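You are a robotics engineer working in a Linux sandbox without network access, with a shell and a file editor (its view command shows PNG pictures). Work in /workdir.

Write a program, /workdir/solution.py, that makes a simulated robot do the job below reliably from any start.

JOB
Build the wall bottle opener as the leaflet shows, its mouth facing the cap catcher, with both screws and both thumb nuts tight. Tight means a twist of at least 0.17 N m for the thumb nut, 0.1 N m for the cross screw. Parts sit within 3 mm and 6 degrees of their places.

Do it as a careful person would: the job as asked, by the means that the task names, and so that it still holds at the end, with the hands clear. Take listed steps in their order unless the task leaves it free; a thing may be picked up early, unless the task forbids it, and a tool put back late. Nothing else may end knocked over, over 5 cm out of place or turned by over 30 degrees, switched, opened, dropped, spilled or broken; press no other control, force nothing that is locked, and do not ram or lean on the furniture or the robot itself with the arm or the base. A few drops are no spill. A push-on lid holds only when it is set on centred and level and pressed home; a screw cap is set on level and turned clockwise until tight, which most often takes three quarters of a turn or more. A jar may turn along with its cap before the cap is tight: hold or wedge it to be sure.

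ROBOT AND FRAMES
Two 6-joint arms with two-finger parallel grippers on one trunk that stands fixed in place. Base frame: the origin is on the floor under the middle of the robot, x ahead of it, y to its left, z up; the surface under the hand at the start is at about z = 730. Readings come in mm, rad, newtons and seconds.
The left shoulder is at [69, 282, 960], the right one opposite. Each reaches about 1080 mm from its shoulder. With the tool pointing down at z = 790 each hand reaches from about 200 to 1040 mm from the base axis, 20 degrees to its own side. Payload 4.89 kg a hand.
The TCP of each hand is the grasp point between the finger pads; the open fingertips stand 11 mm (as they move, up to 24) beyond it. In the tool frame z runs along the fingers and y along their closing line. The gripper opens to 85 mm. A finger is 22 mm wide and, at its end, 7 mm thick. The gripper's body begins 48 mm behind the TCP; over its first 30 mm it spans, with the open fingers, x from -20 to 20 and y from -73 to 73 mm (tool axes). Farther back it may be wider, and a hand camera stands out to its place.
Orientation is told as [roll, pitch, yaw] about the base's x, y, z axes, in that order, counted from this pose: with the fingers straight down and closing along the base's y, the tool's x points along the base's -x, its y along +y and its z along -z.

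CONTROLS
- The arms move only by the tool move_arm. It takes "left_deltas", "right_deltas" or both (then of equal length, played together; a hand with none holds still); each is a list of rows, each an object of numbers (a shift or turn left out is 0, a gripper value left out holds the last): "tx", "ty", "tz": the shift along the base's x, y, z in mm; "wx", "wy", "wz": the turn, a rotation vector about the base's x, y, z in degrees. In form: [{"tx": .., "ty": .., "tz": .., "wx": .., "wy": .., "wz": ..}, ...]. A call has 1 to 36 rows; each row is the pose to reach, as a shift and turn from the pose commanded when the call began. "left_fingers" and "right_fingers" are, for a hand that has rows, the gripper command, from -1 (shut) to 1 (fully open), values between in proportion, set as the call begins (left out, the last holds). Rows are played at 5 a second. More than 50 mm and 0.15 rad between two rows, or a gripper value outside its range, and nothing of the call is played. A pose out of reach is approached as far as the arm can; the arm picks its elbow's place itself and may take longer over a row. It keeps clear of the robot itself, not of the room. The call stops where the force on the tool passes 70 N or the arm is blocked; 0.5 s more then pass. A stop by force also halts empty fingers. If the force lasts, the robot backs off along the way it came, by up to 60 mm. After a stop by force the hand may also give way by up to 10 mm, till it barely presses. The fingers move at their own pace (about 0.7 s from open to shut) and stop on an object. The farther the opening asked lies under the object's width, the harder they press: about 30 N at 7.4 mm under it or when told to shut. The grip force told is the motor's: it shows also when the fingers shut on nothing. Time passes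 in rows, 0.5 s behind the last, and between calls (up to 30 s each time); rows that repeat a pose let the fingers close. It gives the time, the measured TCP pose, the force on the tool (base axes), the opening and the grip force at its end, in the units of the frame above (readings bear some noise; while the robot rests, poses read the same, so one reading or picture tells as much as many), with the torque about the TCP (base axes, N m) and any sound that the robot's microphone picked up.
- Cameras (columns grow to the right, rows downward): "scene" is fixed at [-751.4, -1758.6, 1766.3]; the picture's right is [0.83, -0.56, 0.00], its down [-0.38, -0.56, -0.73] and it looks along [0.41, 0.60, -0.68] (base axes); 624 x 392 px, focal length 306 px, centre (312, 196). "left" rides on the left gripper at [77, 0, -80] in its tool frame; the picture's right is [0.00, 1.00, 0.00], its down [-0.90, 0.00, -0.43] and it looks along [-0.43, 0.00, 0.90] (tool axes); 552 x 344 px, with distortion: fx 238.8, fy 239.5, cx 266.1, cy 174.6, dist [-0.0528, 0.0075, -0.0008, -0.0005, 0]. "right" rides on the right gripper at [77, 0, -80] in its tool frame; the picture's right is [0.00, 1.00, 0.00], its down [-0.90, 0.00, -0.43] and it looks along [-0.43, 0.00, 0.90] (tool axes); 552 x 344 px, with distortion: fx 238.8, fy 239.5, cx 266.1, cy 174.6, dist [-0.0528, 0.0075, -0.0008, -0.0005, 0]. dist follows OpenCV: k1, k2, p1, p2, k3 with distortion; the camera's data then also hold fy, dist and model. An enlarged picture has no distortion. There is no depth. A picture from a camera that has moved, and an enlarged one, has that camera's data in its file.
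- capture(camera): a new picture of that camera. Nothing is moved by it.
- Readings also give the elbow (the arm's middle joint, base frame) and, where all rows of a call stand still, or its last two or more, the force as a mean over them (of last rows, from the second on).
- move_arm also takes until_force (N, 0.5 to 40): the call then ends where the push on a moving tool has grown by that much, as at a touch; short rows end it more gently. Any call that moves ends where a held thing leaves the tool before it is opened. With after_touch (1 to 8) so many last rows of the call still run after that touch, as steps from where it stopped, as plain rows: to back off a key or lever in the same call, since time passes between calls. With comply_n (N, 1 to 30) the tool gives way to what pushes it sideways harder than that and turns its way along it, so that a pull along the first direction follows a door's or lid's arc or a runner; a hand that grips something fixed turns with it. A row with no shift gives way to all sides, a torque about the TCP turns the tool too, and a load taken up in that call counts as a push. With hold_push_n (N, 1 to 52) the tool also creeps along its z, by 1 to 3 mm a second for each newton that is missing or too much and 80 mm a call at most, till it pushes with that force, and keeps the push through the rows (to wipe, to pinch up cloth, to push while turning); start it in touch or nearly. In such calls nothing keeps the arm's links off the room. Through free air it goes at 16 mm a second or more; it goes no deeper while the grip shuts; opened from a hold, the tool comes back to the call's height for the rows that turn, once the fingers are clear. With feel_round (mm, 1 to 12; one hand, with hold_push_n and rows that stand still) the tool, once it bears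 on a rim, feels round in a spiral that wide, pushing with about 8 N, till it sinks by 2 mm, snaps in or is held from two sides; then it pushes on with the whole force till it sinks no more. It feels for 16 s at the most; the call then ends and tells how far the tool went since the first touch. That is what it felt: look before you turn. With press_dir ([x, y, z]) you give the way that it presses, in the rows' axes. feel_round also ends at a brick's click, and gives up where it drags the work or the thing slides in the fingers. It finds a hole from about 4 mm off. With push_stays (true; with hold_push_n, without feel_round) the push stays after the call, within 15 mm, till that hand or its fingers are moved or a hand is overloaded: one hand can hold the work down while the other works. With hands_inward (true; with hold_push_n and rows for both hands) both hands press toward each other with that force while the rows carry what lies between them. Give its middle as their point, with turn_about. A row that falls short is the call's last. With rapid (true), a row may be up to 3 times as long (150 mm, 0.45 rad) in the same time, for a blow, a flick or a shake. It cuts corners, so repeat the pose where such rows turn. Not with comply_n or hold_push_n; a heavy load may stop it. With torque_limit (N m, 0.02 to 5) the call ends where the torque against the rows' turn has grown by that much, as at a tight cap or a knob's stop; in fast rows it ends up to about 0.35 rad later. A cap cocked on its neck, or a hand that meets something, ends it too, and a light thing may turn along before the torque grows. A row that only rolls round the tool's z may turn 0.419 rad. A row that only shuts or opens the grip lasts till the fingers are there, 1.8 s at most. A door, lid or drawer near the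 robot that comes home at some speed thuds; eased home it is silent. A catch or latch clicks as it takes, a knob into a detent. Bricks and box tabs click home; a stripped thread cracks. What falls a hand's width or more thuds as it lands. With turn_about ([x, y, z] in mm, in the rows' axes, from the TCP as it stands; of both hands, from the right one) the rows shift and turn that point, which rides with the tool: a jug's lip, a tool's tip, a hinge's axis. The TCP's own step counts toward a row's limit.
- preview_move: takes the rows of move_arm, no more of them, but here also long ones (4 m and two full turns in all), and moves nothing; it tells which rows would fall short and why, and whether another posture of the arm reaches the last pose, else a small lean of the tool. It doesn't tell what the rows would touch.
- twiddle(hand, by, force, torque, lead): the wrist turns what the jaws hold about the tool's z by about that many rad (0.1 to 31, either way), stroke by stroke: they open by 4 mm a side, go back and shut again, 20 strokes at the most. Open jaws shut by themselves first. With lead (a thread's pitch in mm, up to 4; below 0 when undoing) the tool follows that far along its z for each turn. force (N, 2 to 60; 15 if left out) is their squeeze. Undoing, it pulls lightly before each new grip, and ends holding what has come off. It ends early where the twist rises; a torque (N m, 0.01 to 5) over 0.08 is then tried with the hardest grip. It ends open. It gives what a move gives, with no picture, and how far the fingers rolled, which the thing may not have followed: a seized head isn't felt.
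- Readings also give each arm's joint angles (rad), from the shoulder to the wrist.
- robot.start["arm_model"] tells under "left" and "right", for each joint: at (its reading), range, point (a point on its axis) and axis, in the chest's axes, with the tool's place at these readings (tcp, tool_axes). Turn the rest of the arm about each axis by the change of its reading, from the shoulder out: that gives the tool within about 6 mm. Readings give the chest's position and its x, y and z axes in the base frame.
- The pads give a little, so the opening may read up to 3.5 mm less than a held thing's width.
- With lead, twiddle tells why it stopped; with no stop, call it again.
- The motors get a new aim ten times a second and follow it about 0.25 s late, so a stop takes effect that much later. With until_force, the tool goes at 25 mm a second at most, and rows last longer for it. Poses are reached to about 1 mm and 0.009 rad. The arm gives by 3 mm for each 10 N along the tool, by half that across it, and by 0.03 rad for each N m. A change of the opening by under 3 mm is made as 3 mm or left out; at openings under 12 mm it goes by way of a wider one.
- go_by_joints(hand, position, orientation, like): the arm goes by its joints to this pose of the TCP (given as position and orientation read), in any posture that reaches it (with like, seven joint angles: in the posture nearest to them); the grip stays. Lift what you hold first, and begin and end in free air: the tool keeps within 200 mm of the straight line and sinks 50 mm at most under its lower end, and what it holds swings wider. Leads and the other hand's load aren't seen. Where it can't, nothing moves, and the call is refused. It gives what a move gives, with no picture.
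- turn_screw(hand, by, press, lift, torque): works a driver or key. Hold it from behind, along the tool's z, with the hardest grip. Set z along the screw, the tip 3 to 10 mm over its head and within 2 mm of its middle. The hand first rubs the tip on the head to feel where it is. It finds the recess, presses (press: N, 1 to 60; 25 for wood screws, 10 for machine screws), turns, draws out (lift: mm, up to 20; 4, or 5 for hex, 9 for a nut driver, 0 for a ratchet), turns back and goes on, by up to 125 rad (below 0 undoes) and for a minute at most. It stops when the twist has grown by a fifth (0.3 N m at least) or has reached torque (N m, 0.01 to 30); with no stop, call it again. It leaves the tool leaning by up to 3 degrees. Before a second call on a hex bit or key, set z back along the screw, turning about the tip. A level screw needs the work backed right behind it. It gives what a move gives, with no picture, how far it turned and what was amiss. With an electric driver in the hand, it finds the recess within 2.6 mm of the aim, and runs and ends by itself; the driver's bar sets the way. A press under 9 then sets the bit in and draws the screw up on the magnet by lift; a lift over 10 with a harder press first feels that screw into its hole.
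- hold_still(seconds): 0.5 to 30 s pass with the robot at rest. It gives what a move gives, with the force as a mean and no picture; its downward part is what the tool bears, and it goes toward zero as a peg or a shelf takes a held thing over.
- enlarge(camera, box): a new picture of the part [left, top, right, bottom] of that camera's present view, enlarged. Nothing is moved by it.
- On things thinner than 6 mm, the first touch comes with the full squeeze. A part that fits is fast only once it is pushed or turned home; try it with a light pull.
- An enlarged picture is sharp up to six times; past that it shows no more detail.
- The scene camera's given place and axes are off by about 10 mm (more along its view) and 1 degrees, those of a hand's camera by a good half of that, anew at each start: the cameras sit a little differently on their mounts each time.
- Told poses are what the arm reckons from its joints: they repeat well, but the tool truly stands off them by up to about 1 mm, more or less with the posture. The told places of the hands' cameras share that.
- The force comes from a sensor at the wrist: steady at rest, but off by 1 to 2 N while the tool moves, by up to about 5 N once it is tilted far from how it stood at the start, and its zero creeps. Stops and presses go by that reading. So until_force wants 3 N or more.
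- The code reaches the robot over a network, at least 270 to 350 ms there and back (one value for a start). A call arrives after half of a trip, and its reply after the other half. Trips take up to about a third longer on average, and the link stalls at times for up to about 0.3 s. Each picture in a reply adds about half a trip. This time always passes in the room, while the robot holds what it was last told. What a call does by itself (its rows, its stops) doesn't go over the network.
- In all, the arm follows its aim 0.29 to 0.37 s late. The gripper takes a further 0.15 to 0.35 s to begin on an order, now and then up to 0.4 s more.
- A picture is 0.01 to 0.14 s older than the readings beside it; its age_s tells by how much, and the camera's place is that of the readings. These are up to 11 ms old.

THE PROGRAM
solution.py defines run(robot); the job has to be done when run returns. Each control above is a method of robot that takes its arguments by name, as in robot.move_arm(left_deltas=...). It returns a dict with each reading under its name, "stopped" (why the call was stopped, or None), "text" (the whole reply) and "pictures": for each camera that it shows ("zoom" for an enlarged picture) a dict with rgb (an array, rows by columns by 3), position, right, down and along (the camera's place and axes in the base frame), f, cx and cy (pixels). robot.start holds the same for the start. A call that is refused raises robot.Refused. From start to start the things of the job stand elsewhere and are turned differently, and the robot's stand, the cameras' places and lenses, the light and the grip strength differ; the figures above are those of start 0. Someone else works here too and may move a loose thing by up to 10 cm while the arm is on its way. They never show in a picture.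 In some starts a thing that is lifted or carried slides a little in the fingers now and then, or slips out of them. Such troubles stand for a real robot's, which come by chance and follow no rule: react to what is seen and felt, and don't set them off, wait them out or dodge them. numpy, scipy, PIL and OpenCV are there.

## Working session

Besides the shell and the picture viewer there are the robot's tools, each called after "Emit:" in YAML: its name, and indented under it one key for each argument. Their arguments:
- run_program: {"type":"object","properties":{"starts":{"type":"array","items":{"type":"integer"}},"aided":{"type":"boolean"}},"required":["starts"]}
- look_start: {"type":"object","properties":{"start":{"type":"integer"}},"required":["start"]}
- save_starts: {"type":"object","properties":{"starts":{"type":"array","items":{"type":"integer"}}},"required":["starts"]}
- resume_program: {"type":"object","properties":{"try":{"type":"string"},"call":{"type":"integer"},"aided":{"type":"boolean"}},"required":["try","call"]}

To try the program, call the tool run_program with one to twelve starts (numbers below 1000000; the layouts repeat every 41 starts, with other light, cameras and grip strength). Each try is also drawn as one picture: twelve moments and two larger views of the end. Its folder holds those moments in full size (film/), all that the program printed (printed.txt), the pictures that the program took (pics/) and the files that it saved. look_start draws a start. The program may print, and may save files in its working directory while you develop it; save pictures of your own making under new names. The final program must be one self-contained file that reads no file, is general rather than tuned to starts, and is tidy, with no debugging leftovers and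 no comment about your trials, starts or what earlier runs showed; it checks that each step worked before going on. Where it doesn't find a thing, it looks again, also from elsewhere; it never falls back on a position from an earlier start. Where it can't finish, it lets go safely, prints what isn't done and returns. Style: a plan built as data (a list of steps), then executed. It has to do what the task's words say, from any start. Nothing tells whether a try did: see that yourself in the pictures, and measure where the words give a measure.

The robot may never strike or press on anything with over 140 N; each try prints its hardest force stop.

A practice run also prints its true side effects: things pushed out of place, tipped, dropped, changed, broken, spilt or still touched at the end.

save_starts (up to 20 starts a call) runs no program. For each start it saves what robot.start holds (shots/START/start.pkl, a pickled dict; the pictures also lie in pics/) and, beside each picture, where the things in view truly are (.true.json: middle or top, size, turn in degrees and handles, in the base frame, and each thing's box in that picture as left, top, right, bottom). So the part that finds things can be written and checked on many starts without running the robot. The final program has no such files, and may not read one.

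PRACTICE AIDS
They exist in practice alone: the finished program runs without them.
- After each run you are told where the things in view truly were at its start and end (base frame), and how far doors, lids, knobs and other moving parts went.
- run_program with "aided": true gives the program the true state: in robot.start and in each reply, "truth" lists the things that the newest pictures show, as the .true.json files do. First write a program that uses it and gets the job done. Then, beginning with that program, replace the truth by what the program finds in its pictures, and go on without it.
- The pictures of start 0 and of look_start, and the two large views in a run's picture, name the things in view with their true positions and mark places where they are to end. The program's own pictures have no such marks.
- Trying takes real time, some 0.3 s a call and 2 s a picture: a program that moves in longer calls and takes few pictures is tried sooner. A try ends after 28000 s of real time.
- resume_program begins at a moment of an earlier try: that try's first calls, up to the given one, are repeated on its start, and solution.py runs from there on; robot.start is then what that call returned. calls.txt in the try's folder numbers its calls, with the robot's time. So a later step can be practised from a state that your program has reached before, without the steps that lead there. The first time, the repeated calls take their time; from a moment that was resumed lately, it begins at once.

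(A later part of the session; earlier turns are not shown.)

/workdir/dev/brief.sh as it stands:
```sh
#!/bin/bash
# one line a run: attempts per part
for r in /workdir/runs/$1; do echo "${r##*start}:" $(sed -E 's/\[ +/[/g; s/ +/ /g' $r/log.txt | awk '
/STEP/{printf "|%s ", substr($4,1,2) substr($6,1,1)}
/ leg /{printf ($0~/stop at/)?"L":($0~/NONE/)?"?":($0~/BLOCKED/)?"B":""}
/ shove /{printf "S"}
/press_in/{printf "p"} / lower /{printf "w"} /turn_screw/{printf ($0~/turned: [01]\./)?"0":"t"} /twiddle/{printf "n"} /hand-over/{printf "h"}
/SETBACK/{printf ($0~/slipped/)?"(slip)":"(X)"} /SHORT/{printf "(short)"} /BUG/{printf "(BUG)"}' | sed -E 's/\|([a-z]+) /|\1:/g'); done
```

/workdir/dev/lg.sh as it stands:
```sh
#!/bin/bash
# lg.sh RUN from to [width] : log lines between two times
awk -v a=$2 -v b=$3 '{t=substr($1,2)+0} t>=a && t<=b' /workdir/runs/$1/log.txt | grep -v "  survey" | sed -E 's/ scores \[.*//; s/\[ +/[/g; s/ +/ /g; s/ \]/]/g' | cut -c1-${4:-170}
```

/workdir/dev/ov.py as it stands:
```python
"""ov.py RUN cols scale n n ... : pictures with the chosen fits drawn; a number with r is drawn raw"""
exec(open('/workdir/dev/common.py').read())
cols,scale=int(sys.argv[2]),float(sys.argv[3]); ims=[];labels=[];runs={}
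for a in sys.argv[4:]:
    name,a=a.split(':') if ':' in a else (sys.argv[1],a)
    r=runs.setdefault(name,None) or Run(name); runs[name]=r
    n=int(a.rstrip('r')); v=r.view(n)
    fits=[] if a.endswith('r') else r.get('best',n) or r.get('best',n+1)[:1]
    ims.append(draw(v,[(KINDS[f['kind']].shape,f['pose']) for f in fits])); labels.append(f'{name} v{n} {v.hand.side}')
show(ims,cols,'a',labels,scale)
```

Emit:
run_program:
  starts: [132,140,142,143,144,145,146,147,148,149,150,151]

```text
start 132: the program ran to its end; ended at 2133 s after 690 calls; force stops 0; side effects: none; picture: runs/029_start132/film.png
truly, at the start (base frame, mm): oak backboard middle [614.0, 72.0, 771.0], turned 170.0 degrees; notched catcher side middle [688.0, -117.0, 766.0], turned -66.0 degrees; notched catcher side middle [707.0, -161.0, 766.0], turned -66.0 degrees; catcher bottom middle [727.0, -205.0, 762.0], turned -66.0 degrees; front slat middle [760.0, -280.0, 736.0], turned -90.0 degrees; front slat middle [858.0, -375.0, 736.0], turned -154.0 degrees; cast opener middle [731.0, 236.0, 746.0], turned 39.0 degrees; thumb nut middle [870.0, -365.0, 749.0], turned -71.0 degrees; thumb nut middle [583.0, -140.0, 737.0], turned -28.0 degrees; cross screw middle [606.0, 314.0, 734.0], turned -178.0 degrees; cross screw middle [875.0, -139.0, 734.0], turned -124.0 degrees; panel rack middle [707.0, -161.0, 743.0], turned -66.0 degrees; cross screwdriver middle [766.0, 351.0, 745.0], turned 3.0 degrees; screw block middle [863.0, 130.0, 741.0], turned -90.0 degrees; nut board middle [863.0, -30.0, 743.0], turned -90.0 degrees
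truly, at the end (base frame, mm): oak backboard middle [615.0, 73.0, 771.0], turned 169.0 degrees; notched catcher side middle [534.0, 141.0, 772.0], turned -101.0 degrees; notched catcher side middle [515.0, 38.0, 772.0], turned -101.0 degrees; catcher bottom middle [487.0, 96.0, 768.0], turned -10.0 degrees; front slat middle [550.0, 85.0, 800.0], turned -11.0 degrees; front slat middle [499.0, 94.0, 800.0], turned -10.0 degrees; cast opener middle [688.0, 59.0, 763.0], turned 170.0 degrees; thumb nut middle [550.0, 85.0, 813.0], turned -86.0 degrees; thumb nut middle [499.0, 94.0, 813.0], turned 177.0 degrees; cross screw middle [694.0, 90.0, 748.0], turned -107.0 degrees; backing square middle [613.0, 590.0, 736.0], turned -90.0 degrees; maple bottle opener middle [573.0, -815.0, 741.0], turned -90.0 degrees; opener blank middle [668.0, 508.0, 741.0], turned 0.0 degrees; heel block middle [698.0, 590.0, 743.0], turned -90.0 degrees; jig base middle [678.0, 800.0, 771.0], turned -90.0 degrees; walnut bottle opener middle [573.0, -895.0, 741.0], turned -90.0 degrees
Could not run the first thumb nut tight: the thumb nut slipped out of the fingers.
The bottle opener is built.

start 140: the program ran to its end; ended at 2040 s after 662 calls; force stops 0; side effects: none; picture: runs/029_start140/film.png
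truly, at the start (base frame, mm): oak backboard middle [817.0, -43.0, 771.0], turned -91.0 degrees; notched catcher side middle [736.0, -268.0, 766.0], turned -87.0 degrees; notched catcher side middle [739.0, -316.0, 766.0], turned -87.0 degrees; catcher bottom middle [741.0, -364.0, 762.0], turned -87.0 degrees; front slat middle [884.0, -426.0, 736.0], turned 144.0 degrees; front slat middle [926.0, -285.0, 736.0], turned -108.0 degrees; cast opener middle [1018.0, 207.0, 746.0], turned -130.0 degrees; thumb nut middle [708.0, 61.0, 737.0], turned 148.0 degrees; thumb nut middle [679.0, -49.0, 737.0], turned -138.0 degrees; cross screw middle [857.0, 208.0, 734.0], turned -139.0 degrees; cross screw middle [893.0, -227.0, 734.0], turned -46.0 degrees; panel rack middle [739.0, -316.0, 743.0], turned -87.0 degrees; cross screwdriver middle [744.0, 297.0, 745.0], turned 25.0 degrees
truly, at the end (base frame, mm): oak backboard middle [776.0, -38.0, 771.0], turned -91.0 degrees; notched catcher side middle [722.0, -128.0, 772.0], turned -1.0 degrees; notched catcher side middle [826.0, -131.0, 772.0], turned -1.0 degrees; catcher bottom middle [773.0, -168.0, 768.0], turned -91.0 degrees; front slat middle [776.0, -103.0, 800.0], turned 89.0 degrees; front slat middle [774.0, -155.0, 800.0], turned -91.0 degrees; cast opener middle [778.0, 37.0, 763.0], turned -91.0 degrees; thumb nut middle [774.0, -156.0, 813.0], turned 30.0 degrees; thumb nut middle [775.0, -104.0, 813.0], turned 63.0 degrees; backing square middle [713.0, 540.0, 736.0], turned -90.0 degrees
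The bottle opener is built.

start 142: the program ran to its end; ended at 1857 s after 609 calls; force stops 0; side effects: none; picture: runs/029_start142/film.png
truly, at the start (base frame, mm): oak backboard middle [719.0, -52.0, 771.0], turned -92.0 degrees; notched catcher side middle [657.0, -299.0, 766.0], turned -96.0 degrees; notched catcher side middle [652.0, -346.0, 766.0], turned -96.0 degrees; catcher bottom middle [647.0, -394.0, 762.0], turned -96.0 degrees; front slat middle [792.0, -446.0, 736.0], turned 20.0 degrees; front slat middle [911.0, -320.0, 736.0], turned -110.0 degrees; cast opener middle [523.0, -8.0, 746.0], turned -94.0 degrees; thumb nut middle [597.0, -215.0, 737.0], turned -178.0 degrees; thumb nut middle [853.0, -240.0, 737.0], turned -125.0 degrees; cross screw middle [817.0, 83.0, 734.0], turned 93.0 degrees; cross screw middle [798.0, 154.0, 734.0], turned -79.0 degrees; panel rack middle [652.0, -346.0, 743.0], turned -96.0 degrees; cross screwdriver middle [770.0, 305.0, 745.0], turned -6.0 degrees; screw block middle [863.0, 80.0, 741.0], turned -90.0 degrees; opener blank middle [668.0, 458.0, 741.0], turned 0.0 degrees; nut board middle [863.0, -80.0, 743.0], turned -90.0 degrees
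truly, at the end (base frame, mm): oak backboard middle [696.0, -58.0, 771.0], turned -99.0 degrees; notched catcher side middle [732.0, -157.0, 772.0], turned -9.0 degrees; notched catcher side middle [630.0, -141.0, 772.0], turned -9.0 degrees; catcher bottom middle [675.0, -187.0, 768.0], turned -99.0 degrees; front slat middle [685.0, -123.0, 800.0], turned 81.0 degrees; front slat middle [677.0, -175.0, 800.0], turned -99.0 degrees; cast opener middle [708.0, 16.0, 763.0], turned -99.0 degrees; thumb nut middle [685.0, -123.0, 813.0], turned -9.0 degrees; thumb nut middle [677.0, -175.0, 813.0], turned 102.0 degrees; cross screw middle [739.0, 11.0, 748.0], turned 143.0 degrees; cross screw middle [678.0, 21.0, 748.0], turned -4.0 degrees; backing square middle [613.0, 540.0, 736.0], turned -90.0 degrees; heel block middle [698.0, 540.0, 743.0], turned -90.0 degrees; opener blank middle [668.0, 458.0, 741.0], turned 0.0 degrees; jig base middle [678.0, 750.0, 771.0], turned -90.0 degrees; maple bottle opener middle [573.0, -865.0, 741.0], turned -90.0 degrees
Could not seat the opener in its pocket: the opener is not in its place.
Could not drive the first screw tight: the screwdriver slipped out of the fingers.
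The bottle opener is built.

start 143: the program ran to its end; ended at 2391 s after 787 calls; force stops 0; side effects: none; picture: runs/029_start143/film.png
truly, at the start (base frame, mm): oak backboard middle [793.0, -63.0, 771.0], turned 84.0 degrees; notched catcher side middle [757.0, -291.0, 766.0], turned -108.0 degrees; notched catcher side middle [743.0, -336.0, 766.0], turned -108.0 degrees; catcher bottom middle [728.0, -382.0, 762.0], turned -108.0 degrees; front slat middle [943.0, -237.0, 736.0], turned -21.0 degrees; front slat middle [896.0, -465.0, 736.0], turned -132.0 degrees; cast opener middle [640.0, 100.0, 746.0], turned -19.0 degrees; thumb nut middle [994.0, 177.0, 737.0], turned -40.0 degrees; thumb nut middle [910.0, 84.0, 737.0], turned 95.0 degrees; cross screw middle [904.0, 151.0, 734.0], turned 102.0 degrees; cross screw middle [952.0, -223.0, 746.0], turned -124.0 degrees; cross screwdriver middle [771.0, 284.0, 745.0], turned 35.0 degrees; panel rack middle [743.0, -336.0, 743.0], turned -108.0 degrees; screw block middle [963.0, 80.0, 741.0], turned -90.0 degrees; opener blank middle [768.0, 458.0, 741.0], turned 0.0 degrees
truly, at the end (base frame, mm): oak backboard middle [703.0, -30.0, 771.0], turned 101.0 degrees; notched catcher side middle [635.0, 50.0, 772.0], turned 11.0 degrees; notched catcher side middle [738.0, 70.0, 772.0], turned 11.0 degrees; catcher bottom middle [680.0, 98.0, 768.0], turned -79.0 degrees; front slat middle [682.0, 85.0, 800.0], turned 101.0 degrees; front slat middle [691.0, 35.0, 800.0], turned -79.0 degrees; cast opener middle [717.0, -104.0, 763.0], turned 101.0 degrees; thumb nut middle [681.0, 86.0, 813.0], turned 175.0 degrees; thumb nut middle [691.0, 35.0, 813.0], turned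 -100.0 degrees; cross screw middle [748.0, -98.0, 748.0], turned 172.0 degrees; cross screw middle [687.0, -110.0, 748.0], turned -35.0 degrees; backing square middle [713.0, 540.0, 736.0], turned -90.0 degrees
Could not lay the second slat over its stud: the slat sits badly in the fingers.
The bottle opener is built.

start 144: the program ran to its end; ended at 2201 s after 709 calls; force stops 0; side effects: none; picture: runs/029_start144/film.png
truly, at the start (base frame, mm): oak backboard middle [789.0, -29.0, 771.0], turned -97.0 degrees; notched catcher side middle [618.0, -224.0, 766.0], turned -85.0 degrees; notched catcher side middle [623.0, -272.0, 766.0], turned -85.0 degrees; catcher bottom middle [627.0, -320.0, 762.0], turned -85.0 degrees; front slat middle [585.0, -11.0, 736.0], turned 13.0 degrees; front slat middle [853.0, -385.0, 736.0], turned -164.0 degrees; cast opener middle [726.0, 209.0, 746.0], turned -17.0 degrees; thumb nut middle [951.0, -131.0, 737.0], turned 110.0 degrees; thumb nut middle [924.0, -198.0, 737.0], turned 64.0 degrees; cross screw middle [848.0, 150.0, 734.0], turned -138.0 degrees; cross screw middle [840.0, 215.0, 734.0], turned 31.0 degrees; panel rack middle [623.0, -272.0, 743.0], turned -85.0 degrees; cross screwdriver middle [692.0, 343.0, 745.0], turned -22.0 degrees; opener blank middle [718.0, 508.0, 741.0], turned 0.0 degrees; backing square middle [663.0, 590.0, 736.0], turned -90.0 degrees; nut board middle [913.0, -30.0, 743.0], turned -90.0 degrees
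truly, at the end (base frame, mm): oak backboard middle [750.0, -35.0, 771.0], turned -101.0 degrees; notched catcher side middle [682.0, -115.0, 772.0], turned -11.0 degrees; notched catcher side middle [784.0, -135.0, 772.0], turned -11.0 degrees; catcher bottom middle [727.0, -162.0, 768.0], turned -101.0 degrees; front slat middle [737.0, -99.0, 800.0], turned 79.0 degrees; front slat middle [729.0, -151.0, 800.0], turned -101.0 degrees; cast opener middle [764.0, 39.0, 763.0], turned -101.0 degrees; thumb nut middle [728.0, -151.0, 813.0], turned -14.0 degrees; thumb nut middle [738.0, -100.0, 813.0], turned -95.0 degrees; cross screw middle [795.0, 33.0, 748.0], turned 138.0 degrees; cross screw middle [734.0, 45.0, 748.0], turned -10.0 degrees; backing square middle [663.0, 590.0, 736.0], turned -90.0 degrees; maple bottle opener middle [623.0, -815.0, 741.0], turned -90.0 degrees; opener blank middle [718.0, 508.0, 741.0], turned 0.0 degrees; heel block middle [748.0, 590.0, 743.0], turned -90.0 degrees
Could not set the first screw in its hole: the screw slipped out of the fingers.
Could not set the first screw in its hole: there is no way to take the screw.
Could not set the first screw in its hole: there is no way to take the screw.
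Could not set the first screw in its hole: there is no way to take the screw.
Could not set the first screw in its hole: there is no way to take the screw.
Could not set the first screw in its hole: there is no way to take the screw.
Could not set the first screw in its hole: the fingers missed the screw.
Could not set the first screw in its hole: the fingers missed the screw.
The bottle opener is built.

start 145: the program ran to its end; ended at 3998 s after 1498 calls; force stops 0; side effects: none; picture: runs/029_start145/film.png
truly, at the start (base frame, mm): oak backboard middle [592.0, -143.0, 771.0], turned -7.0 degrees; notched catcher side middle [647.0, -289.0, 766.0], turned -87.0 degrees; notched catcher side middle [649.0, -337.0, 766.0], turned -87.0 degrees; catcher bottom middle [651.0, -385.0, 762.0], turned -87.0 degrees; front slat middle [844.0, -213.0, 736.0], turned 139.0 degrees; front slat middle [901.0, -410.0, 736.0], turned 156.0 degrees; cast opener middle [788.0, 63.0, 746.0], turned -29.0 degrees; thumb nut middle [940.0, -255.0, 737.0], turned -102.0 degrees; thumb nut middle [838.0, -105.0, 737.0], turned -73.0 degrees; cross screw middle [837.0, 206.0, 734.0], turned 101.0 degrees; cross screw middle [933.0, 156.0, 734.0], turned 141.0 degrees; panel rack middle [649.0, -337.0, 743.0], turned -87.0 degrees; cross screwdriver middle [723.0, 321.0, 745.0], turned -8.0 degrees; opener blank middle [718.0, 458.0, 741.0], turned 0.0 degrees; screw block middle [913.0, 80.0, 741.0], turned -90.0 degrees
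truly, at the end (base frame, mm): oak backboard middle [519.0, -162.0, 771.0], turned -10.0 degrees; notched catcher side middle [600.0, -230.0, 772.0], turned -100.0 degrees; notched catcher side middle [619.0, -127.0, 772.0], turned -100.0 degrees; catcher bottom middle [647.0, -185.0, 768.0], turned -10.0 degrees; front slat middle [584.0, -174.0, 800.0], turned 170.0 degrees; front slat middle [639.0, -400.0, 736.0], turned 80.0 degrees; cast opener middle [444.0, -150.0, 763.0], turned -10.0 degrees; thumb nut middle [940.0, -255.0, 737.0], turned -102.0 degrees; thumb nut middle [838.0, -105.0, 737.0], turned -73.0 degrees; cross screw middle [440.0, -180.0, 748.0], turned 50.0 degrees; cross screw middle [450.0, -119.0, 748.0], turned -151.0 degrees; backing square middle [663.0, 540.0, 736.0], turned -90.0 degrees; maple bottle opener middle [623.0, -865.0, 741.0], turned -90.0 degrees; opener blank middle [718.0, 458.0, 741.0], turned 0.0 degrees; heel block middle [748.0, 540.0, 743.0], turned -90.0 degrees; jig base middle [728.0, 750.0, 771.0], turned -90.0 degrees
Could not set the first screw in its hole: the screw is not where it was seen.
Could not lay the second slat over its stud: the slat would not come into a good grip.
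Could not lay the second slat over its stud: the slat would not come into a good grip.
Could not lay the second slat over its stud: the slat would not come into a good grip.
Could not lay the second slat over its stud: the fingers met something above the slat.
Could not lay the second slat over its stud: the fingers met something above the slat.
Could not lay the second slat over its stud: the fingers met something above the slat.
Could not lay the second slat over its stud: the fingers met something above the slat.
Could not lay the second slat over its stud: the fingers met something above the slat.
Could not lay the second slat over its stud: the fingers met something above the slat.
Could not lay the second slat over its stud: the slat would not come into a good grip.
Could not lay the second slat over its stud: the slat would not come into a good grip.
Could not lay the second slat over its stud: the fingers met something above the slat.
Not done: look for harm after a setback; lay the second slat over its stud; run the first thumb nut tight; run the second thumb nut tight.

start 146: the program ran to its end; ended at 2430 s after 783 calls; force stops 0; side effects: none; picture: runs/029_start146/film.png
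truly, at the start (base frame, mm): oak backboard middle [768.0, 0.0, 771.0], turned -90.0 degrees; notched catcher side middle [638.0, -248.0, 766.0], turned -99.0 degrees; notched catcher side middle [631.0, -296.0, 766.0], turned -99.0 degrees; catcher bottom middle [623.0, -343.0, 762.0], turned -99.0 degrees; front slat middle [761.0, -355.0, 736.0], turned -15.0 degrees; front slat middle [928.0, -311.0, 736.0], turned 108.0 degrees; cast opener middle [726.0, 218.0, 746.0], turned -160.0 degrees; thumb nut middle [657.0, 18.0, 737.0], turned 128.0 degrees; thumb nut middle [888.0, -151.0, 737.0], turned -95.0 degrees; cross screw middle [851.0, -63.0, 734.0], turned -74.0 degrees; cross screw middle [882.0, 213.0, 734.0], turned 119.0 degrees; panel rack middle [631.0, -296.0, 743.0], turned -99.0 degrees; cross screwdriver middle [748.0, 357.0, 745.0], turned -30.0 degrees
truly, at the end (base frame, mm): oak backboard middle [734.0, -6.0, 771.0], turned -102.0 degrees; notched catcher side middle [765.0, -107.0, 772.0], turned -12.0 degrees; notched catcher side middle [664.0, -85.0, 772.0], turned -12.0 degrees; catcher bottom middle [706.0, -133.0, 768.0], turned -102.0 degrees; front slat middle [720.0, -70.0, 800.0], turned -102.0 degrees; front slat middle [709.0, -121.0, 800.0], turned 78.0 degrees; cast opener middle [749.0, 67.0, 763.0], turned -102.0 degrees; thumb nut middle [720.0, -71.0, 813.0], turned -95.0 degrees; thumb nut middle [709.0, -121.0, 813.0], turned 143.0 degrees; cross screw middle [780.0, 61.0, 748.0], turned 133.0 degrees; backing square middle [663.0, 590.0, 736.0], turned -90.0 degrees; maple bottle opener middle [623.0, -815.0, 741.0], turned -90.0 degrees; opener blank middle [718.0, 508.0, 741.0], turned 0.0 degrees; heel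 block middle [748.0, 590.0, 743.0], turned -90.0 degrees
Could not lay the second slat over its stud: the backboard is not to be found.
Could not run the first thumb nut tight: the fingers met something above the thumb nut.
Could not run the first thumb nut tight: the fingers met something above the thumb nut.
Could not run the first thumb nut tight: the fingers met something above the thumb nut.
Could not run the first thumb nut tight: the fingers met something above the thumb nut.
Could not run the first thumb nut tight: the fingers met something above the thumb nut.
Could not run the first thumb nut tight: the fingers met something above the thumb nut.
Could not run the first thumb nut tight: the fingers met something above the thumb nut.
Could not run the first thumb nut tight: the fingers met something above the thumb nut.
Could not run the second thumb nut tight: the thumb nut is not where it was seen.
The bottle opener is built.

start 147: the program ran to its end; ended at 3033 s after 1055 calls; force stops 0; side effects: none; picture: runs/029_start147/film.png
truly, at the start (base frame, mm): oak backboard middle [519.0, 58.0, 771.0], turned 116.0 degrees; notched catcher side middle [600.0, -214.0, 766.0], turned -56.0 degrees; notched catcher side middle [627.0, -254.0, 766.0], turned -56.0 degrees; catcher bottom middle [654.0, -294.0, 762.0], turned -56.0 degrees; front slat middle [793.0, -220.0, 736.0], turned 160.0 degrees; front slat middle [815.0, -397.0, 736.0], turned -86.0 degrees; cast opener middle [726.0, 41.0, 746.0], turned 110.0 degrees; thumb nut middle [835.0, -321.0, 737.0], turned 74.0 degrees; thumb nut middle [843.0, 52.0, 737.0], turned 139.0 degrees; cross screw middle [801.0, 23.0, 734.0], turned 112.0 degrees; cross screw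 middle [827.0, -124.0, 734.0], turned 96.0 degrees; panel rack middle [627.0, -254.0, 743.0], turned -56.0 degrees; cross screwdriver middle [672.0, 368.0, 745.0], turned 12.0 degrees; screw block middle [863.0, 130.0, 741.0], turned -90.0 degrees
truly, at the end (base frame, mm): oak backboard middle [522.0, 75.0, 771.0], turned 115.0 degrees; notched catcher side middle [530.0, 180.0, 772.0], turned 25.0 degrees; notched catcher side middle [436.0, 136.0, 772.0], turned 25.0 degrees; catcher bottom middle [467.0, 192.0, 768.0], turned -65.0 degrees; front slat middle [494.0, 134.0, 800.0], turned 115.0 degrees; front slat middle [472.0, 181.0, 800.0], turned 115.0 degrees; cast opener middle [554.0, 6.0, 763.0], turned 115.0 degrees; thumb nut middle [494.0, 134.0, 813.0], turned -59.0 degrees; thumb nut middle [472.0, 181.0, 813.0], turned -6.0 degrees; cross screw middle [582.0, 20.0, 748.0], turned 171.0 degrees; backing square middle [613.0, 590.0, 736.0], turned -90.0 degrees; maple bottle opener middle [573.0, -815.0, 741.0], turned -90.0 degrees; opener blank middle [668.0, 508.0, 741.0], turned 0.0 degrees; heel block middle [698.0, 590.0, 743.0], turned -90.0 degrees; jig base middle [678.0, 800.0, 771.0], turned -90.0 degrees; walnut bottle opener middle [573.0, -895.0, 741.0], turned -90.0 degrees
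Could not lay the second slat over its stud: the slat would not come into a good grip.
Could not lay the second slat over its stud: the backboard is not to be found.
Could not lay the second slat over its stud: there is no way to take the slat.
Could not lay the second slat over its stud: there is no way to take the slat.
The bottle opener is built.

start 148: the program ran to its end; ended at 1997 s after 627 calls; force stops 0; side effects: none; picture: runs/029_start148/film.png
truly, at the start (base frame, mm): oak backboard middle [655.0, 249.0, 771.0], turned -163.0 degrees; notched catcher side middle [722.0, -58.0, 766.0], turned -110.0 degrees; notched catcher side middle [705.0, -103.0, 766.0], turned -110.0 degrees; catcher bottom middle [689.0, -148.0, 762.0], turned -110.0 degrees; front slat middle [808.0, 36.0, 736.0], turned -178.0 degrees; front slat middle [850.0, -218.0, 736.0], turned -45.0 degrees; cast opener middle [662.0, 48.0, 746.0], turned -133.0 degrees; thumb nut middle [819.0, -111.0, 737.0], turned 92.0 degrees; thumb nut middle [872.0, -124.0, 737.0], turned 140.0 degrees; cross screw middle [835.0, 57.0, 734.0], turned 123.0 degrees; cross screw middle [847.0, -3.0, 734.0], turned -51.0 degrees; panel rack middle [705.0, -103.0, 743.0], turned -110.0 degrees
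truly, at the end (base frame, mm): oak backboard middle [630.0, 262.0, 771.0], turned -170.0 degrees; notched catcher side middle [548.0, 195.0, 772.0], turned -80.0 degrees; notched catcher side middle [530.0, 297.0, 772.0], turned -80.0 degrees; catcher bottom middle [501.0, 240.0, 768.0], turned -170.0 degrees; front slat middle [564.0, 251.0, 800.0], turned -170.0 degrees; front slat middle [513.0, 242.0, 800.0], turned 10.0 degrees; cast opener middle [703.0, 275.0, 763.0], turned -170.0 degrees; thumb nut middle [565.0, 251.0, 813.0], turned -53.0 degrees; thumb nut middle [513.0, 241.0, 813.0], turned 29.0 degrees; maple bottle opener middle [623.0, -715.0, 741.0], turned -90.0 degrees; backing square middle [663.0, 690.0, 736.0], turned -90.0 degrees; walnut bottle opener middle [623.0, -795.0, 741.0], turned -90.0 degrees; opener blank middle [718.0, 608.0, 741.0], turned 0.0 degrees; cross screwdriver middle [716.0, 451.0, 745.0], turned -32.0 degrees; heel block middle [748.0, 690.0, 743.0], turned -90.0 degrees
Could not set the second screw in its hole: the fingers missed the screw.
The bottle opener is built.

start 149: the program ran to its end; ended at 958 s after 486 calls; force stops 0; side effects: none; picture: runs/029_start149/film.png
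truly, at the start (base frame, mm): oak backboard middle [629.0, 113.0, 771.0], turned 129.0 degrees; notched catcher side middle [782.0, -165.0, 766.0], turned -122.0 degrees; notched catcher side middle [756.0, -205.0, 766.0], turned -122.0 degrees; catcher bottom middle [731.0, -246.0, 762.0], turned -122.0 degrees; front slat middle [858.0, -77.0, 736.0], turned -82.0 degrees; front slat middle [1080.0, -166.0, 736.0], turned 164.0 degrees; cast opener middle [610.0, 323.0, 746.0], turned -89.0 degrees; thumb nut middle [879.0, -102.0, 740.0], turned 35.0 degrees; thumb nut middle [801.0, 307.0, 737.0], turned 167.0 degrees; cross screw middle [836.0, -13.0, 734.0], turned 2.0 degrees; cross screw middle [821.0, 62.0, 734.0], turned -168.0 degrees; panel rack middle [756.0, -205.0, 743.0], turned -122.0 degrees; cross screwdriver middle [837.0, 466.0, 745.0], turned -4.0 degrees; screw block middle [913.0, 230.0, 741.0], turned -90.0 degrees; opener blank middle [718.0, 608.0, 741.0], turned 0.0 degrees
truly, at the end (base frame, mm): oak backboard middle [629.0, 113.0, 771.0], turned 129.0 degrees; notched catcher side middle [782.0, -165.0, 766.0], turned -122.0 degrees; notched catcher side middle [756.0, -205.0, 766.0], turned -122.0 degrees; catcher bottom middle [731.0, -246.0, 762.0], turned -122.0 degrees; front slat middle [858.0, -77.0, 736.0], turned -82.0 degrees; front slat middle [1080.0, -166.0, 736.0], turned 164.0 degrees; cast opener middle [610.0, 323.0, 746.0], turned -89.0 degrees; thumb nut middle [879.0, -102.0, 740.0], turned 35.0 degrees; thumb nut middle [801.0, 307.0, 737.0], turned 167.0 degrees; cross screw middle [836.0, -13.0, 734.0], turned 2.0 degrees; cross screw middle [821.0, 62.0, 734.0], turned -168.0 degrees; maple bottle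 opener middle [623.0, -715.0, 741.0], turned -90.0 degrees; backing square middle [663.0, 690.0, 736.0], turned -90.0 degrees; walnut bottle opener middle [623.0, -795.0, 741.0], turned -90.0 degrees; opener blank middle [718.0, 608.0, 741.0], turned 0.0 degrees; heel block middle [748.0, 690.0, 743.0], turned -90.0 degrees
Could not seat the opener in its pocket: the opener is not to be found.
Could not seat the opener in its pocket: the opener is not to be found.
Could not seat the opener in its pocket: the opener is not to be found.
Could not seat the opener in its pocket: the opener is not to be found.
Could not seat the opener in its pocket: the opener is not to be found.
Could not seat the opener in its pocket: the opener is not to be found.
Could not seat the opener in its pocket: the opener is not to be found.
Could not seat the opener in its pocket: the opener is not to be found.
Could not seat the opener in its pocket: the opener is not to be found.
Could not seat the opener in its pocket: the opener is not to be found.
Could not seat the opener in its pocket: the opener is not to be found.
Could not seat the opener in its pocket: the opener is not to be found.
Not done: seat the opener in its pocket; set the first screw in its hole; set the second screw in its hole; drive the first screw tight; drive the second screw tight; stand the first side panel in its groove; stand the second side panel in its groove; stand the bottom panel in its groove; lay the first slat over its stud; lay the second slat over its stud; run the first thumb nut tight; run the second thumb nut tight.

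start 150: the program ran to its end; ended at 5241 s after 1892 calls; force stops 0; side effects: none; picture: runs/029_start150/film.png
truly, at the start (base frame, mm): oak backboard middle [616.0, 197.0, 771.0], turned -171.0 degrees; notched catcher side middle [582.0, -204.0, 766.0], turned -56.0 degrees; notched catcher side middle [609.0, -244.0, 766.0], turned -56.0 degrees; catcher bottom middle [636.0, -284.0, 762.0], turned -56.0 degrees; front slat middle [774.0, -159.0, 736.0], turned -121.0 degrees; front slat middle [787.0, -303.0, 736.0], turned -63.0 degrees; cast opener middle [517.0, -42.0, 746.0], turned 145.0 degrees; thumb nut middle [574.0, 47.0, 737.0], turned -121.0 degrees; thumb nut middle [809.0, -252.0, 737.0], turned 110.0 degrees; cross screw middle [811.0, -60.0, 734.0], turned -4.0 degrees; cross screw middle [906.0, 76.0, 734.0], turned -37.0 degrees; cross screwdriver middle [682.0, 350.0, 745.0], turned 6.0 degrees; panel rack middle [609.0, -244.0, 743.0], turned -56.0 degrees; opener blank middle [668.0, 508.0, 741.0], turned 0.0 degrees; heel block middle [698.0, 590.0, 743.0], turned -90.0 degrees; screw block middle [863.0, 130.0, 741.0], turned -90.0 degrees
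truly, at the end (base frame, mm): oak backboard middle [578.0, 257.0, 771.0], turned -170.0 degrees; notched catcher side middle [479.0, 292.0, 772.0], turned -81.0 degrees; notched catcher side middle [496.0, 190.0, 772.0], turned -81.0 degrees; catcher bottom middle [450.0, 234.0, 768.0], turned 10.0 degrees; front slat middle [513.0, 245.0, 800.0], turned 10.0 degrees; front slat middle [618.0, -312.0, 736.0], turned -53.0 degrees; cast opener middle [652.0, 269.0, 763.0], turned -171.0 degrees; thumb nut middle [574.0, 47.0, 737.0], turned -121.0 degrees; thumb nut middle [809.0, -252.0, 737.0], turned 110.0 degrees; cross screw middle [647.0, 300.0, 748.0], turned 108.0 degrees; cross screw middle [657.0, 238.0, 748.0], turned 115.0 degrees; backing square middle [613.0, 590.0, 736.0], turned -90.0 degrees; maple bottle opener middle [573.0, -815.0, 741.0], turned -90.0 degrees; opener blank middle [668.0, 508.0, 741.0], turned 0.0 degrees; heel block middle [698.0, 590.0, 743.0], turned -90.0 degrees; jig base middle [678.0, 800.0, 771.0], turned -90.0 degrees
Could not set the first screw in its hole: the screw slipped out of the fingers.
Could not lay the second slat over its stud: the slat would not come into a good grip.
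Could not lay the second slat over its stud: the slat would not come into a good grip.
Could not lay the second slat over its stud: the slat would not come into a good grip.
Could not lay the second slat over its stud: the slat would not come into a good grip.
Could not lay the second slat over its stud: the slat would not come into a good grip.
Could not lay the second slat over its stud: the slat would not come into a good grip.
Could not lay the second slat over its stud: the slat would not come into a good grip.
Could not lay the second slat over its stud: the slat would not come into a good grip.
Could not lay the second slat over its stud: the slat would not come into a good grip.
Could not lay the second slat over its stud: the slat would not come into a good grip.
Could not lay the second slat over its stud: the slat would not come into a good grip.
Could not lay the second slat over its stud: the slat would not come into a good grip.
Not done: look for harm after a setback; lay the second slat over its stud; run the first thumb nut tight; run the second thumb nut tight.

start 151: the program ran to its end; ended at 1701 s after 531 calls; force stops 0; side effects: none; picture: runs/029_start151/film.png
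truly, at the start (base frame, mm): oak backboard middle [690.0, 202.0, 771.0], turned -1.0 degrees; notched catcher side middle [608.0, -85.0, 766.0], turned -64.0 degrees; notched catcher side middle [629.0, -128.0, 766.0], turned -64.0 degrees; catcher bottom middle [650.0, -171.0, 762.0], turned -64.0 degrees; front slat middle [755.0, -313.0, 736.0], turned 9.0 degrees; front slat middle [896.0, -91.0, 736.0], turned -12.0 degrees; cast opener middle [750.0, 345.0, 746.0], turned -59.0 degrees; thumb nut middle [861.0, 312.0, 737.0], turned 51.0 degrees; thumb nut middle [827.0, 18.0, 737.0], turned 138.0 degrees; cross screw middle [910.0, -57.0, 746.0], turned 95.0 degrees; cross screw middle [903.0, 352.0, 734.0], turned 124.0 degrees; panel rack middle [629.0, -128.0, 743.0], turned -64.0 degrees; cross screwdriver middle [763.0, 438.0, 745.0], turned -2.0 degrees
truly, at the end (base frame, mm): oak backboard middle [693.0, 201.0, 771.0], turned -1.0 degrees; notched catcher side middle [784.0, 148.0, 772.0], turned -91.0 degrees; notched catcher side middle [786.0, 252.0, 772.0], turned -91.0 degrees; catcher bottom middle [823.0, 199.0, 768.0], turned 179.0 degrees; front slat middle [759.0, 201.0, 800.0], turned -1.0 degrees; front slat middle [811.0, 199.0, 800.0], turned 179.0 degrees; cast opener middle [618.0, 202.0, 763.0], turned -1.0 degrees; thumb nut middle [811.0, 200.0, 813.0], turned -104.0 degrees; thumb nut middle [759.0, 200.0, 813.0], turned -18.0 degrees; maple bottle opener middle [623.0, -715.0, 741.0], turned -90.0 degrees; backing square middle [663.0, 690.0, 736.0], turned -90.0 degrees; walnut bottle opener middle [623.0, -795.0, 741.0], turned -90.0 degrees; opener blank middle [718.0, 608.0, 741.0], turned 0.0 degrees; heel block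 middle [748.0, 690.0, 743.0], turned -90.0 degrees
Could not lay the first slat over its stud: the slat slipped out of the fingers.
The bottle opener is built.
```

```bash
cd /workdir; dev/brief.sh '029_*' | cut -c1-330; dev/lg.sh 029_start149 0 260 170; grep "  survey" runs/029_start149/log.txt | cut -c1-80
```

```text
132: |lot:|seo:p|sef:Lw|ses:Lw|drf:httt|drs:ttthht|pus:h|stf:p|sts:p|stb:pppp|laf:ww|las:SSBww|ruf:(slip)|loh:|ruf:LLnnn|rus:nnn
140: |lot:|seo:Lpppp|sef:Lw|ses:SSLw|drf:Lhttt|drs:ttt|pus:h|stf:p|sts:pp|stb:pp|laf:w|las:SSw|ruf:nnn|rus:LLnn
142: |lot:|seo:p(X)|loh:|seo:|sef:Lw|ses:Lww|drf:(slip)|loh:|drf:httt|drs:ttt|pus:h|stf:p|sts:pppp|stb:pp|laf:www|las:SSww|ruf:nnn|rus:nn
143: |lot:|seo:p|sef:Lw|ses:Lw|drf:httt|drs:ttt|pus:h|stf:p|sts:p|stb:pp|laf:ww|las:SSS?S?S?S?S?S?S(X)|loh:|las:SSSww|ruf:Lnnn|rus:Lnn
144: |lot:|seo:p|sef:Lww(slip)|loh:|sef:?(X)|loh:|sef:?(X)|loh:|sef:?(X)|loh:|sef:?(X)|loh:|sef:?(X)|loh:|sef:L(X)|loh:|sef:L(X)|loh:|sef:|ses:SSLwww|drf:Lhttt|drs:ttt|pus:h|stf:p|sts:pp|stb:pp|laf:ww|las:SSww|ruf:nnn|rus:Lnn
145: |lot:|seo:p|sef:L(X)|loh:|sef:Lw|ses:Lw|drf:httt|drs:ttt|pus:h|stf:p|sts:p|stb:pp|laf:ww|las:SSS?S?S?S?S?S?S?S(X)|loh:|las:SSS?S?S?S?S?S?S?S(X)|loh:|las:SSS?S?S?S?S?S?S?S(X)|loh:|las:L(X)|loh:|las:SSL(X)|loh:|las:SL(X)|loh:|las:SL(X)|loh:|las:L(X)|loh:|las:SSL(X)|loh:|las:SSS?S?S?S?S?S?S?S(X)|loh:|las:SSS?S?S?S?S?S?S?S(X)|l
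146: |lot:|seo:p|sef:Lw|ses:Lw|drf:Lhttt|drs:ttt|pus:h|stf:p|sts:p|stb:pp|laf:ww|las:SSS(X)|loh:|las:ww|ruf:(X)|loh:|ruf:(X)|loh:|ruf:(X)|loh:|ruf:(X)|loh:|ruf:(X)|loh:|ruf:(X)|loh:|ruf:(X)|loh:|ruf:(X)|loh:|ruf:nnnn|rus:(X)|loh:|rus:nnn
147: |lot:|seo:p|sef:Lw|ses:w|drf:httt|drs:ttt0|pus:h|stf:p|sts:p|stb:ppppp|laf:w|las:SSS?S?S?S?S?S?S?S(X)|loh:|las:SSS(X)|loh:|las:SSS?S?S?S?S?(X)|loh:|las:SSS?(X)|loh:|las:SSw|ruf:nnn|rus:nnn
148: |lot:|seo:p|sef:Lw|ses:L(X)|loh:|ses:LLw|drf:Lhttt|drs:ttt|pus:h|stf:p|sts:p|stb:pp|laf:w|las:SSw|ruf:nnn|rus:nn
149: |lot:|seo:(X)|loh:|seo:(X)|loh:|seo:(X)|loh:|seo:(X)|loh:|seo:(X)|loh:|seo:(X)|loh:|seo:(X)|loh:|seo:(X)|loh:|seo:(X)|loh:|seo:(X)|loh:|seo:(X)|loh:|seo:(X)|loh:
150: |lot:|seo:p|sef:L(slip)|loh:|sef:Lww|ses:Lw|drf:Lhttt|drs:ttt|pus:h|stf:p|sts:p|stb:pp|laf:ww|las:SSS?S?S?S?S?S?S?S(X)|loh:|las:SSS?S?S?S?S?S?S?S(X)|loh:|las:SSS?S?S?S?S?S?S?S(X)|loh:|las:SSS?S?S?S?S?S?S?S(X)|loh:|las:SSS?S?S?S?S?S?S?S(X)|loh:|las:SSS?S?S?S?S?S?S?S(X)|loh:|las:SSS?S?S?S?S?S?S?S(X)|loh:|las:SSS?S?S?S?S?S?S?S
151: |lot:|seo:p|sef:Lw|ses:ww|drf:httt|drs:ttt|pus:h|stf:p|sts:p|stb:pp|laf:L(slip)|loh:|laf:ww|las:Lw|ruf:nnn|rus:nn
[0s v0] STEP look over the table cpu 0
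[63s v16] lens right 0.96 4 [4.14 -2.66 17.72] [-0.1 -0.36 -0.19] [0. 0. 0.67]
[92s v20] lens left 0.92 1 [2.24 -4.94 7.37] [0.08 -0.41 -0.24] [0.74 -0.06 0.34]
[113s v22] recognised screwdriver left support 0.67 fill 0.63 at [836. 466. 744.] 
[113s v22] STEP seat the opener in its pocket cpu 25
[173s v36] SETBACK Setback('the opener is not to be found') inspect:1517 < fetch:1764 < pick:2122 < seat_part:2186
[173s v36] STEP look for harm after a setback cpu 30
[186s v38] board backboard support 0.89 1352 moved [0.64 -0.57 0.29] 
[186s v38] STEP seat the opener in its pocket cpu 31
[243s v52] SETBACK Setback('the opener is not to be found') inspect:1517 < fetch:1764 < pick:2122 < seat_part:2186
[243s v52] STEP look for harm after a setback cpu 37
[257s v54] board backboard support 0.93 1352 moved [0.03 0.26 0.02] 
[257s v54] STEP seat the opener in its pocket cpu 38
[113s v22]   survey backboard  [629. 112. 771.] 
[113s v22]   survey leaflet  [535. 354. 870.] 
[113s v22]   survey leaflet  [520. 700. 868.] 
[113s v22]   survey panel rack  [ 756. -206.  743.] 
[113s v22]   survey side panel  [ 782. -166.  766.] 
[113s v22]   survey side panel  [ 756. -206.  766.] 
[113s v22]   survey bottom panel  [ 730. -247.  762.] 
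[113s v22]   survey nut board  [912.  70. 743.] 
[113s v22]   survey screw block  [913. 230. 741.] 
[113s v22]   survey opener LOST [580.   0. 956.] 
[113s v22]   survey slat  [858. -78. 736.] 
[113s v22]   survey slat  [1080. -168.  736.] 
[113s v22]   survey thumb nut  [801. 307. 738.] 
[113s v22]   survey thumb nut  [ 879. -104.  738.] 
[113s v22]   survey screwdriver  [836. 466. 744.] 
[113s v22]   survey screw  [822.  61. 734.] 
[113s v22]   survey screw  [836. -14. 734.] 
```

```bash
cd /workdir; python3 dev/ov.py 029_start149 4 0.7 1 2 3 4 5 6 7 8 9 10 11 12; cat dev/tsurvey.py; for f in runs/02[5-9]_*/log.txt; do grep -m1 "survey leaflet" $f | sed -E 's/.*leaflet +\[ *//; s/\].*//' | tr -s ' ' | awk '{printf "(%d,%d) ", $1,$2}'; done
```

```text
"""tsurvey.py RUN... : replays the survey on saved pictures"""
__name__='x'
exec(open('/workdir/dev/planall.py').read())
for name in sys.argv[1:]:
    r=Run(name); things,st=r.things(23); rb=Rb(); rb.start=pickle.load(open('shots/0/start.pkl','rb')); b=Bench(rb)
    views=[r.view(n) for n in range(1,13)]; DEV.truth={}
    for n in range(1,21): DEV.note(r.meta[n])
    b.overview=lambda:views
    def cal(hand,first):
        m=next(m for n,m in r.meta.items() if n>20 and m['side']==hand.side) if any(n>20 and m['side']==hand.side for n,m in r.meta.items()) else None
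        for v in views:
            if m and v.hand.side==hand.side: v.hand.lens_error,v.hand.offset=m['lens'],m['offset']
        b.board.pose=things[0].pose
    b.calibrate=cal
    def sv(bench):
        for t in bench.things:
            e=DEV.error(t.kind,t.pose,list(DEV.truth.values()))
            print('  ',t.kind.name,'LOST'*t.lost,t.middle.round(),e)
    DEV.surveyed=sv
    b.inspect=lambda t:None
    print(name); survey(b,None)
(1129,18) (1080,0) (1072,-5) (1077,97) (1116,54) (1183,-52) (1072,85) (1079,-2) (1127,-77) (1076,35) (1023,-61) (1076,79) (1026,70) (1081,-49) (1012,9) (1037,-24) (1022,-75) (1074,-112) (1062,57) (1029,-303) (1014,47) (1080,52) (1034,-12) (1081,51) (1130,-113) (1054,151) (1113,40) (1078,60) (1081,99) (1025,45) (1022,-110) (1031,-1) (1118,36) (1131,25) (1074,-112) (1130,-80) (1060,55) (1027,-136) (1032,-37) (1015,47) (1081,50) (1026,-24) (1033,-11) (1181,-51) (1079,50) (1077,104) (1129,-80) (1129,19) (1032,-37) (1129,-80) (1026,69) (1131,-112) (1081,0) (1080,-50) (1072,-6) (1013,8) (1071,85) (535,354) (1035,-27) (1069,182) 
```

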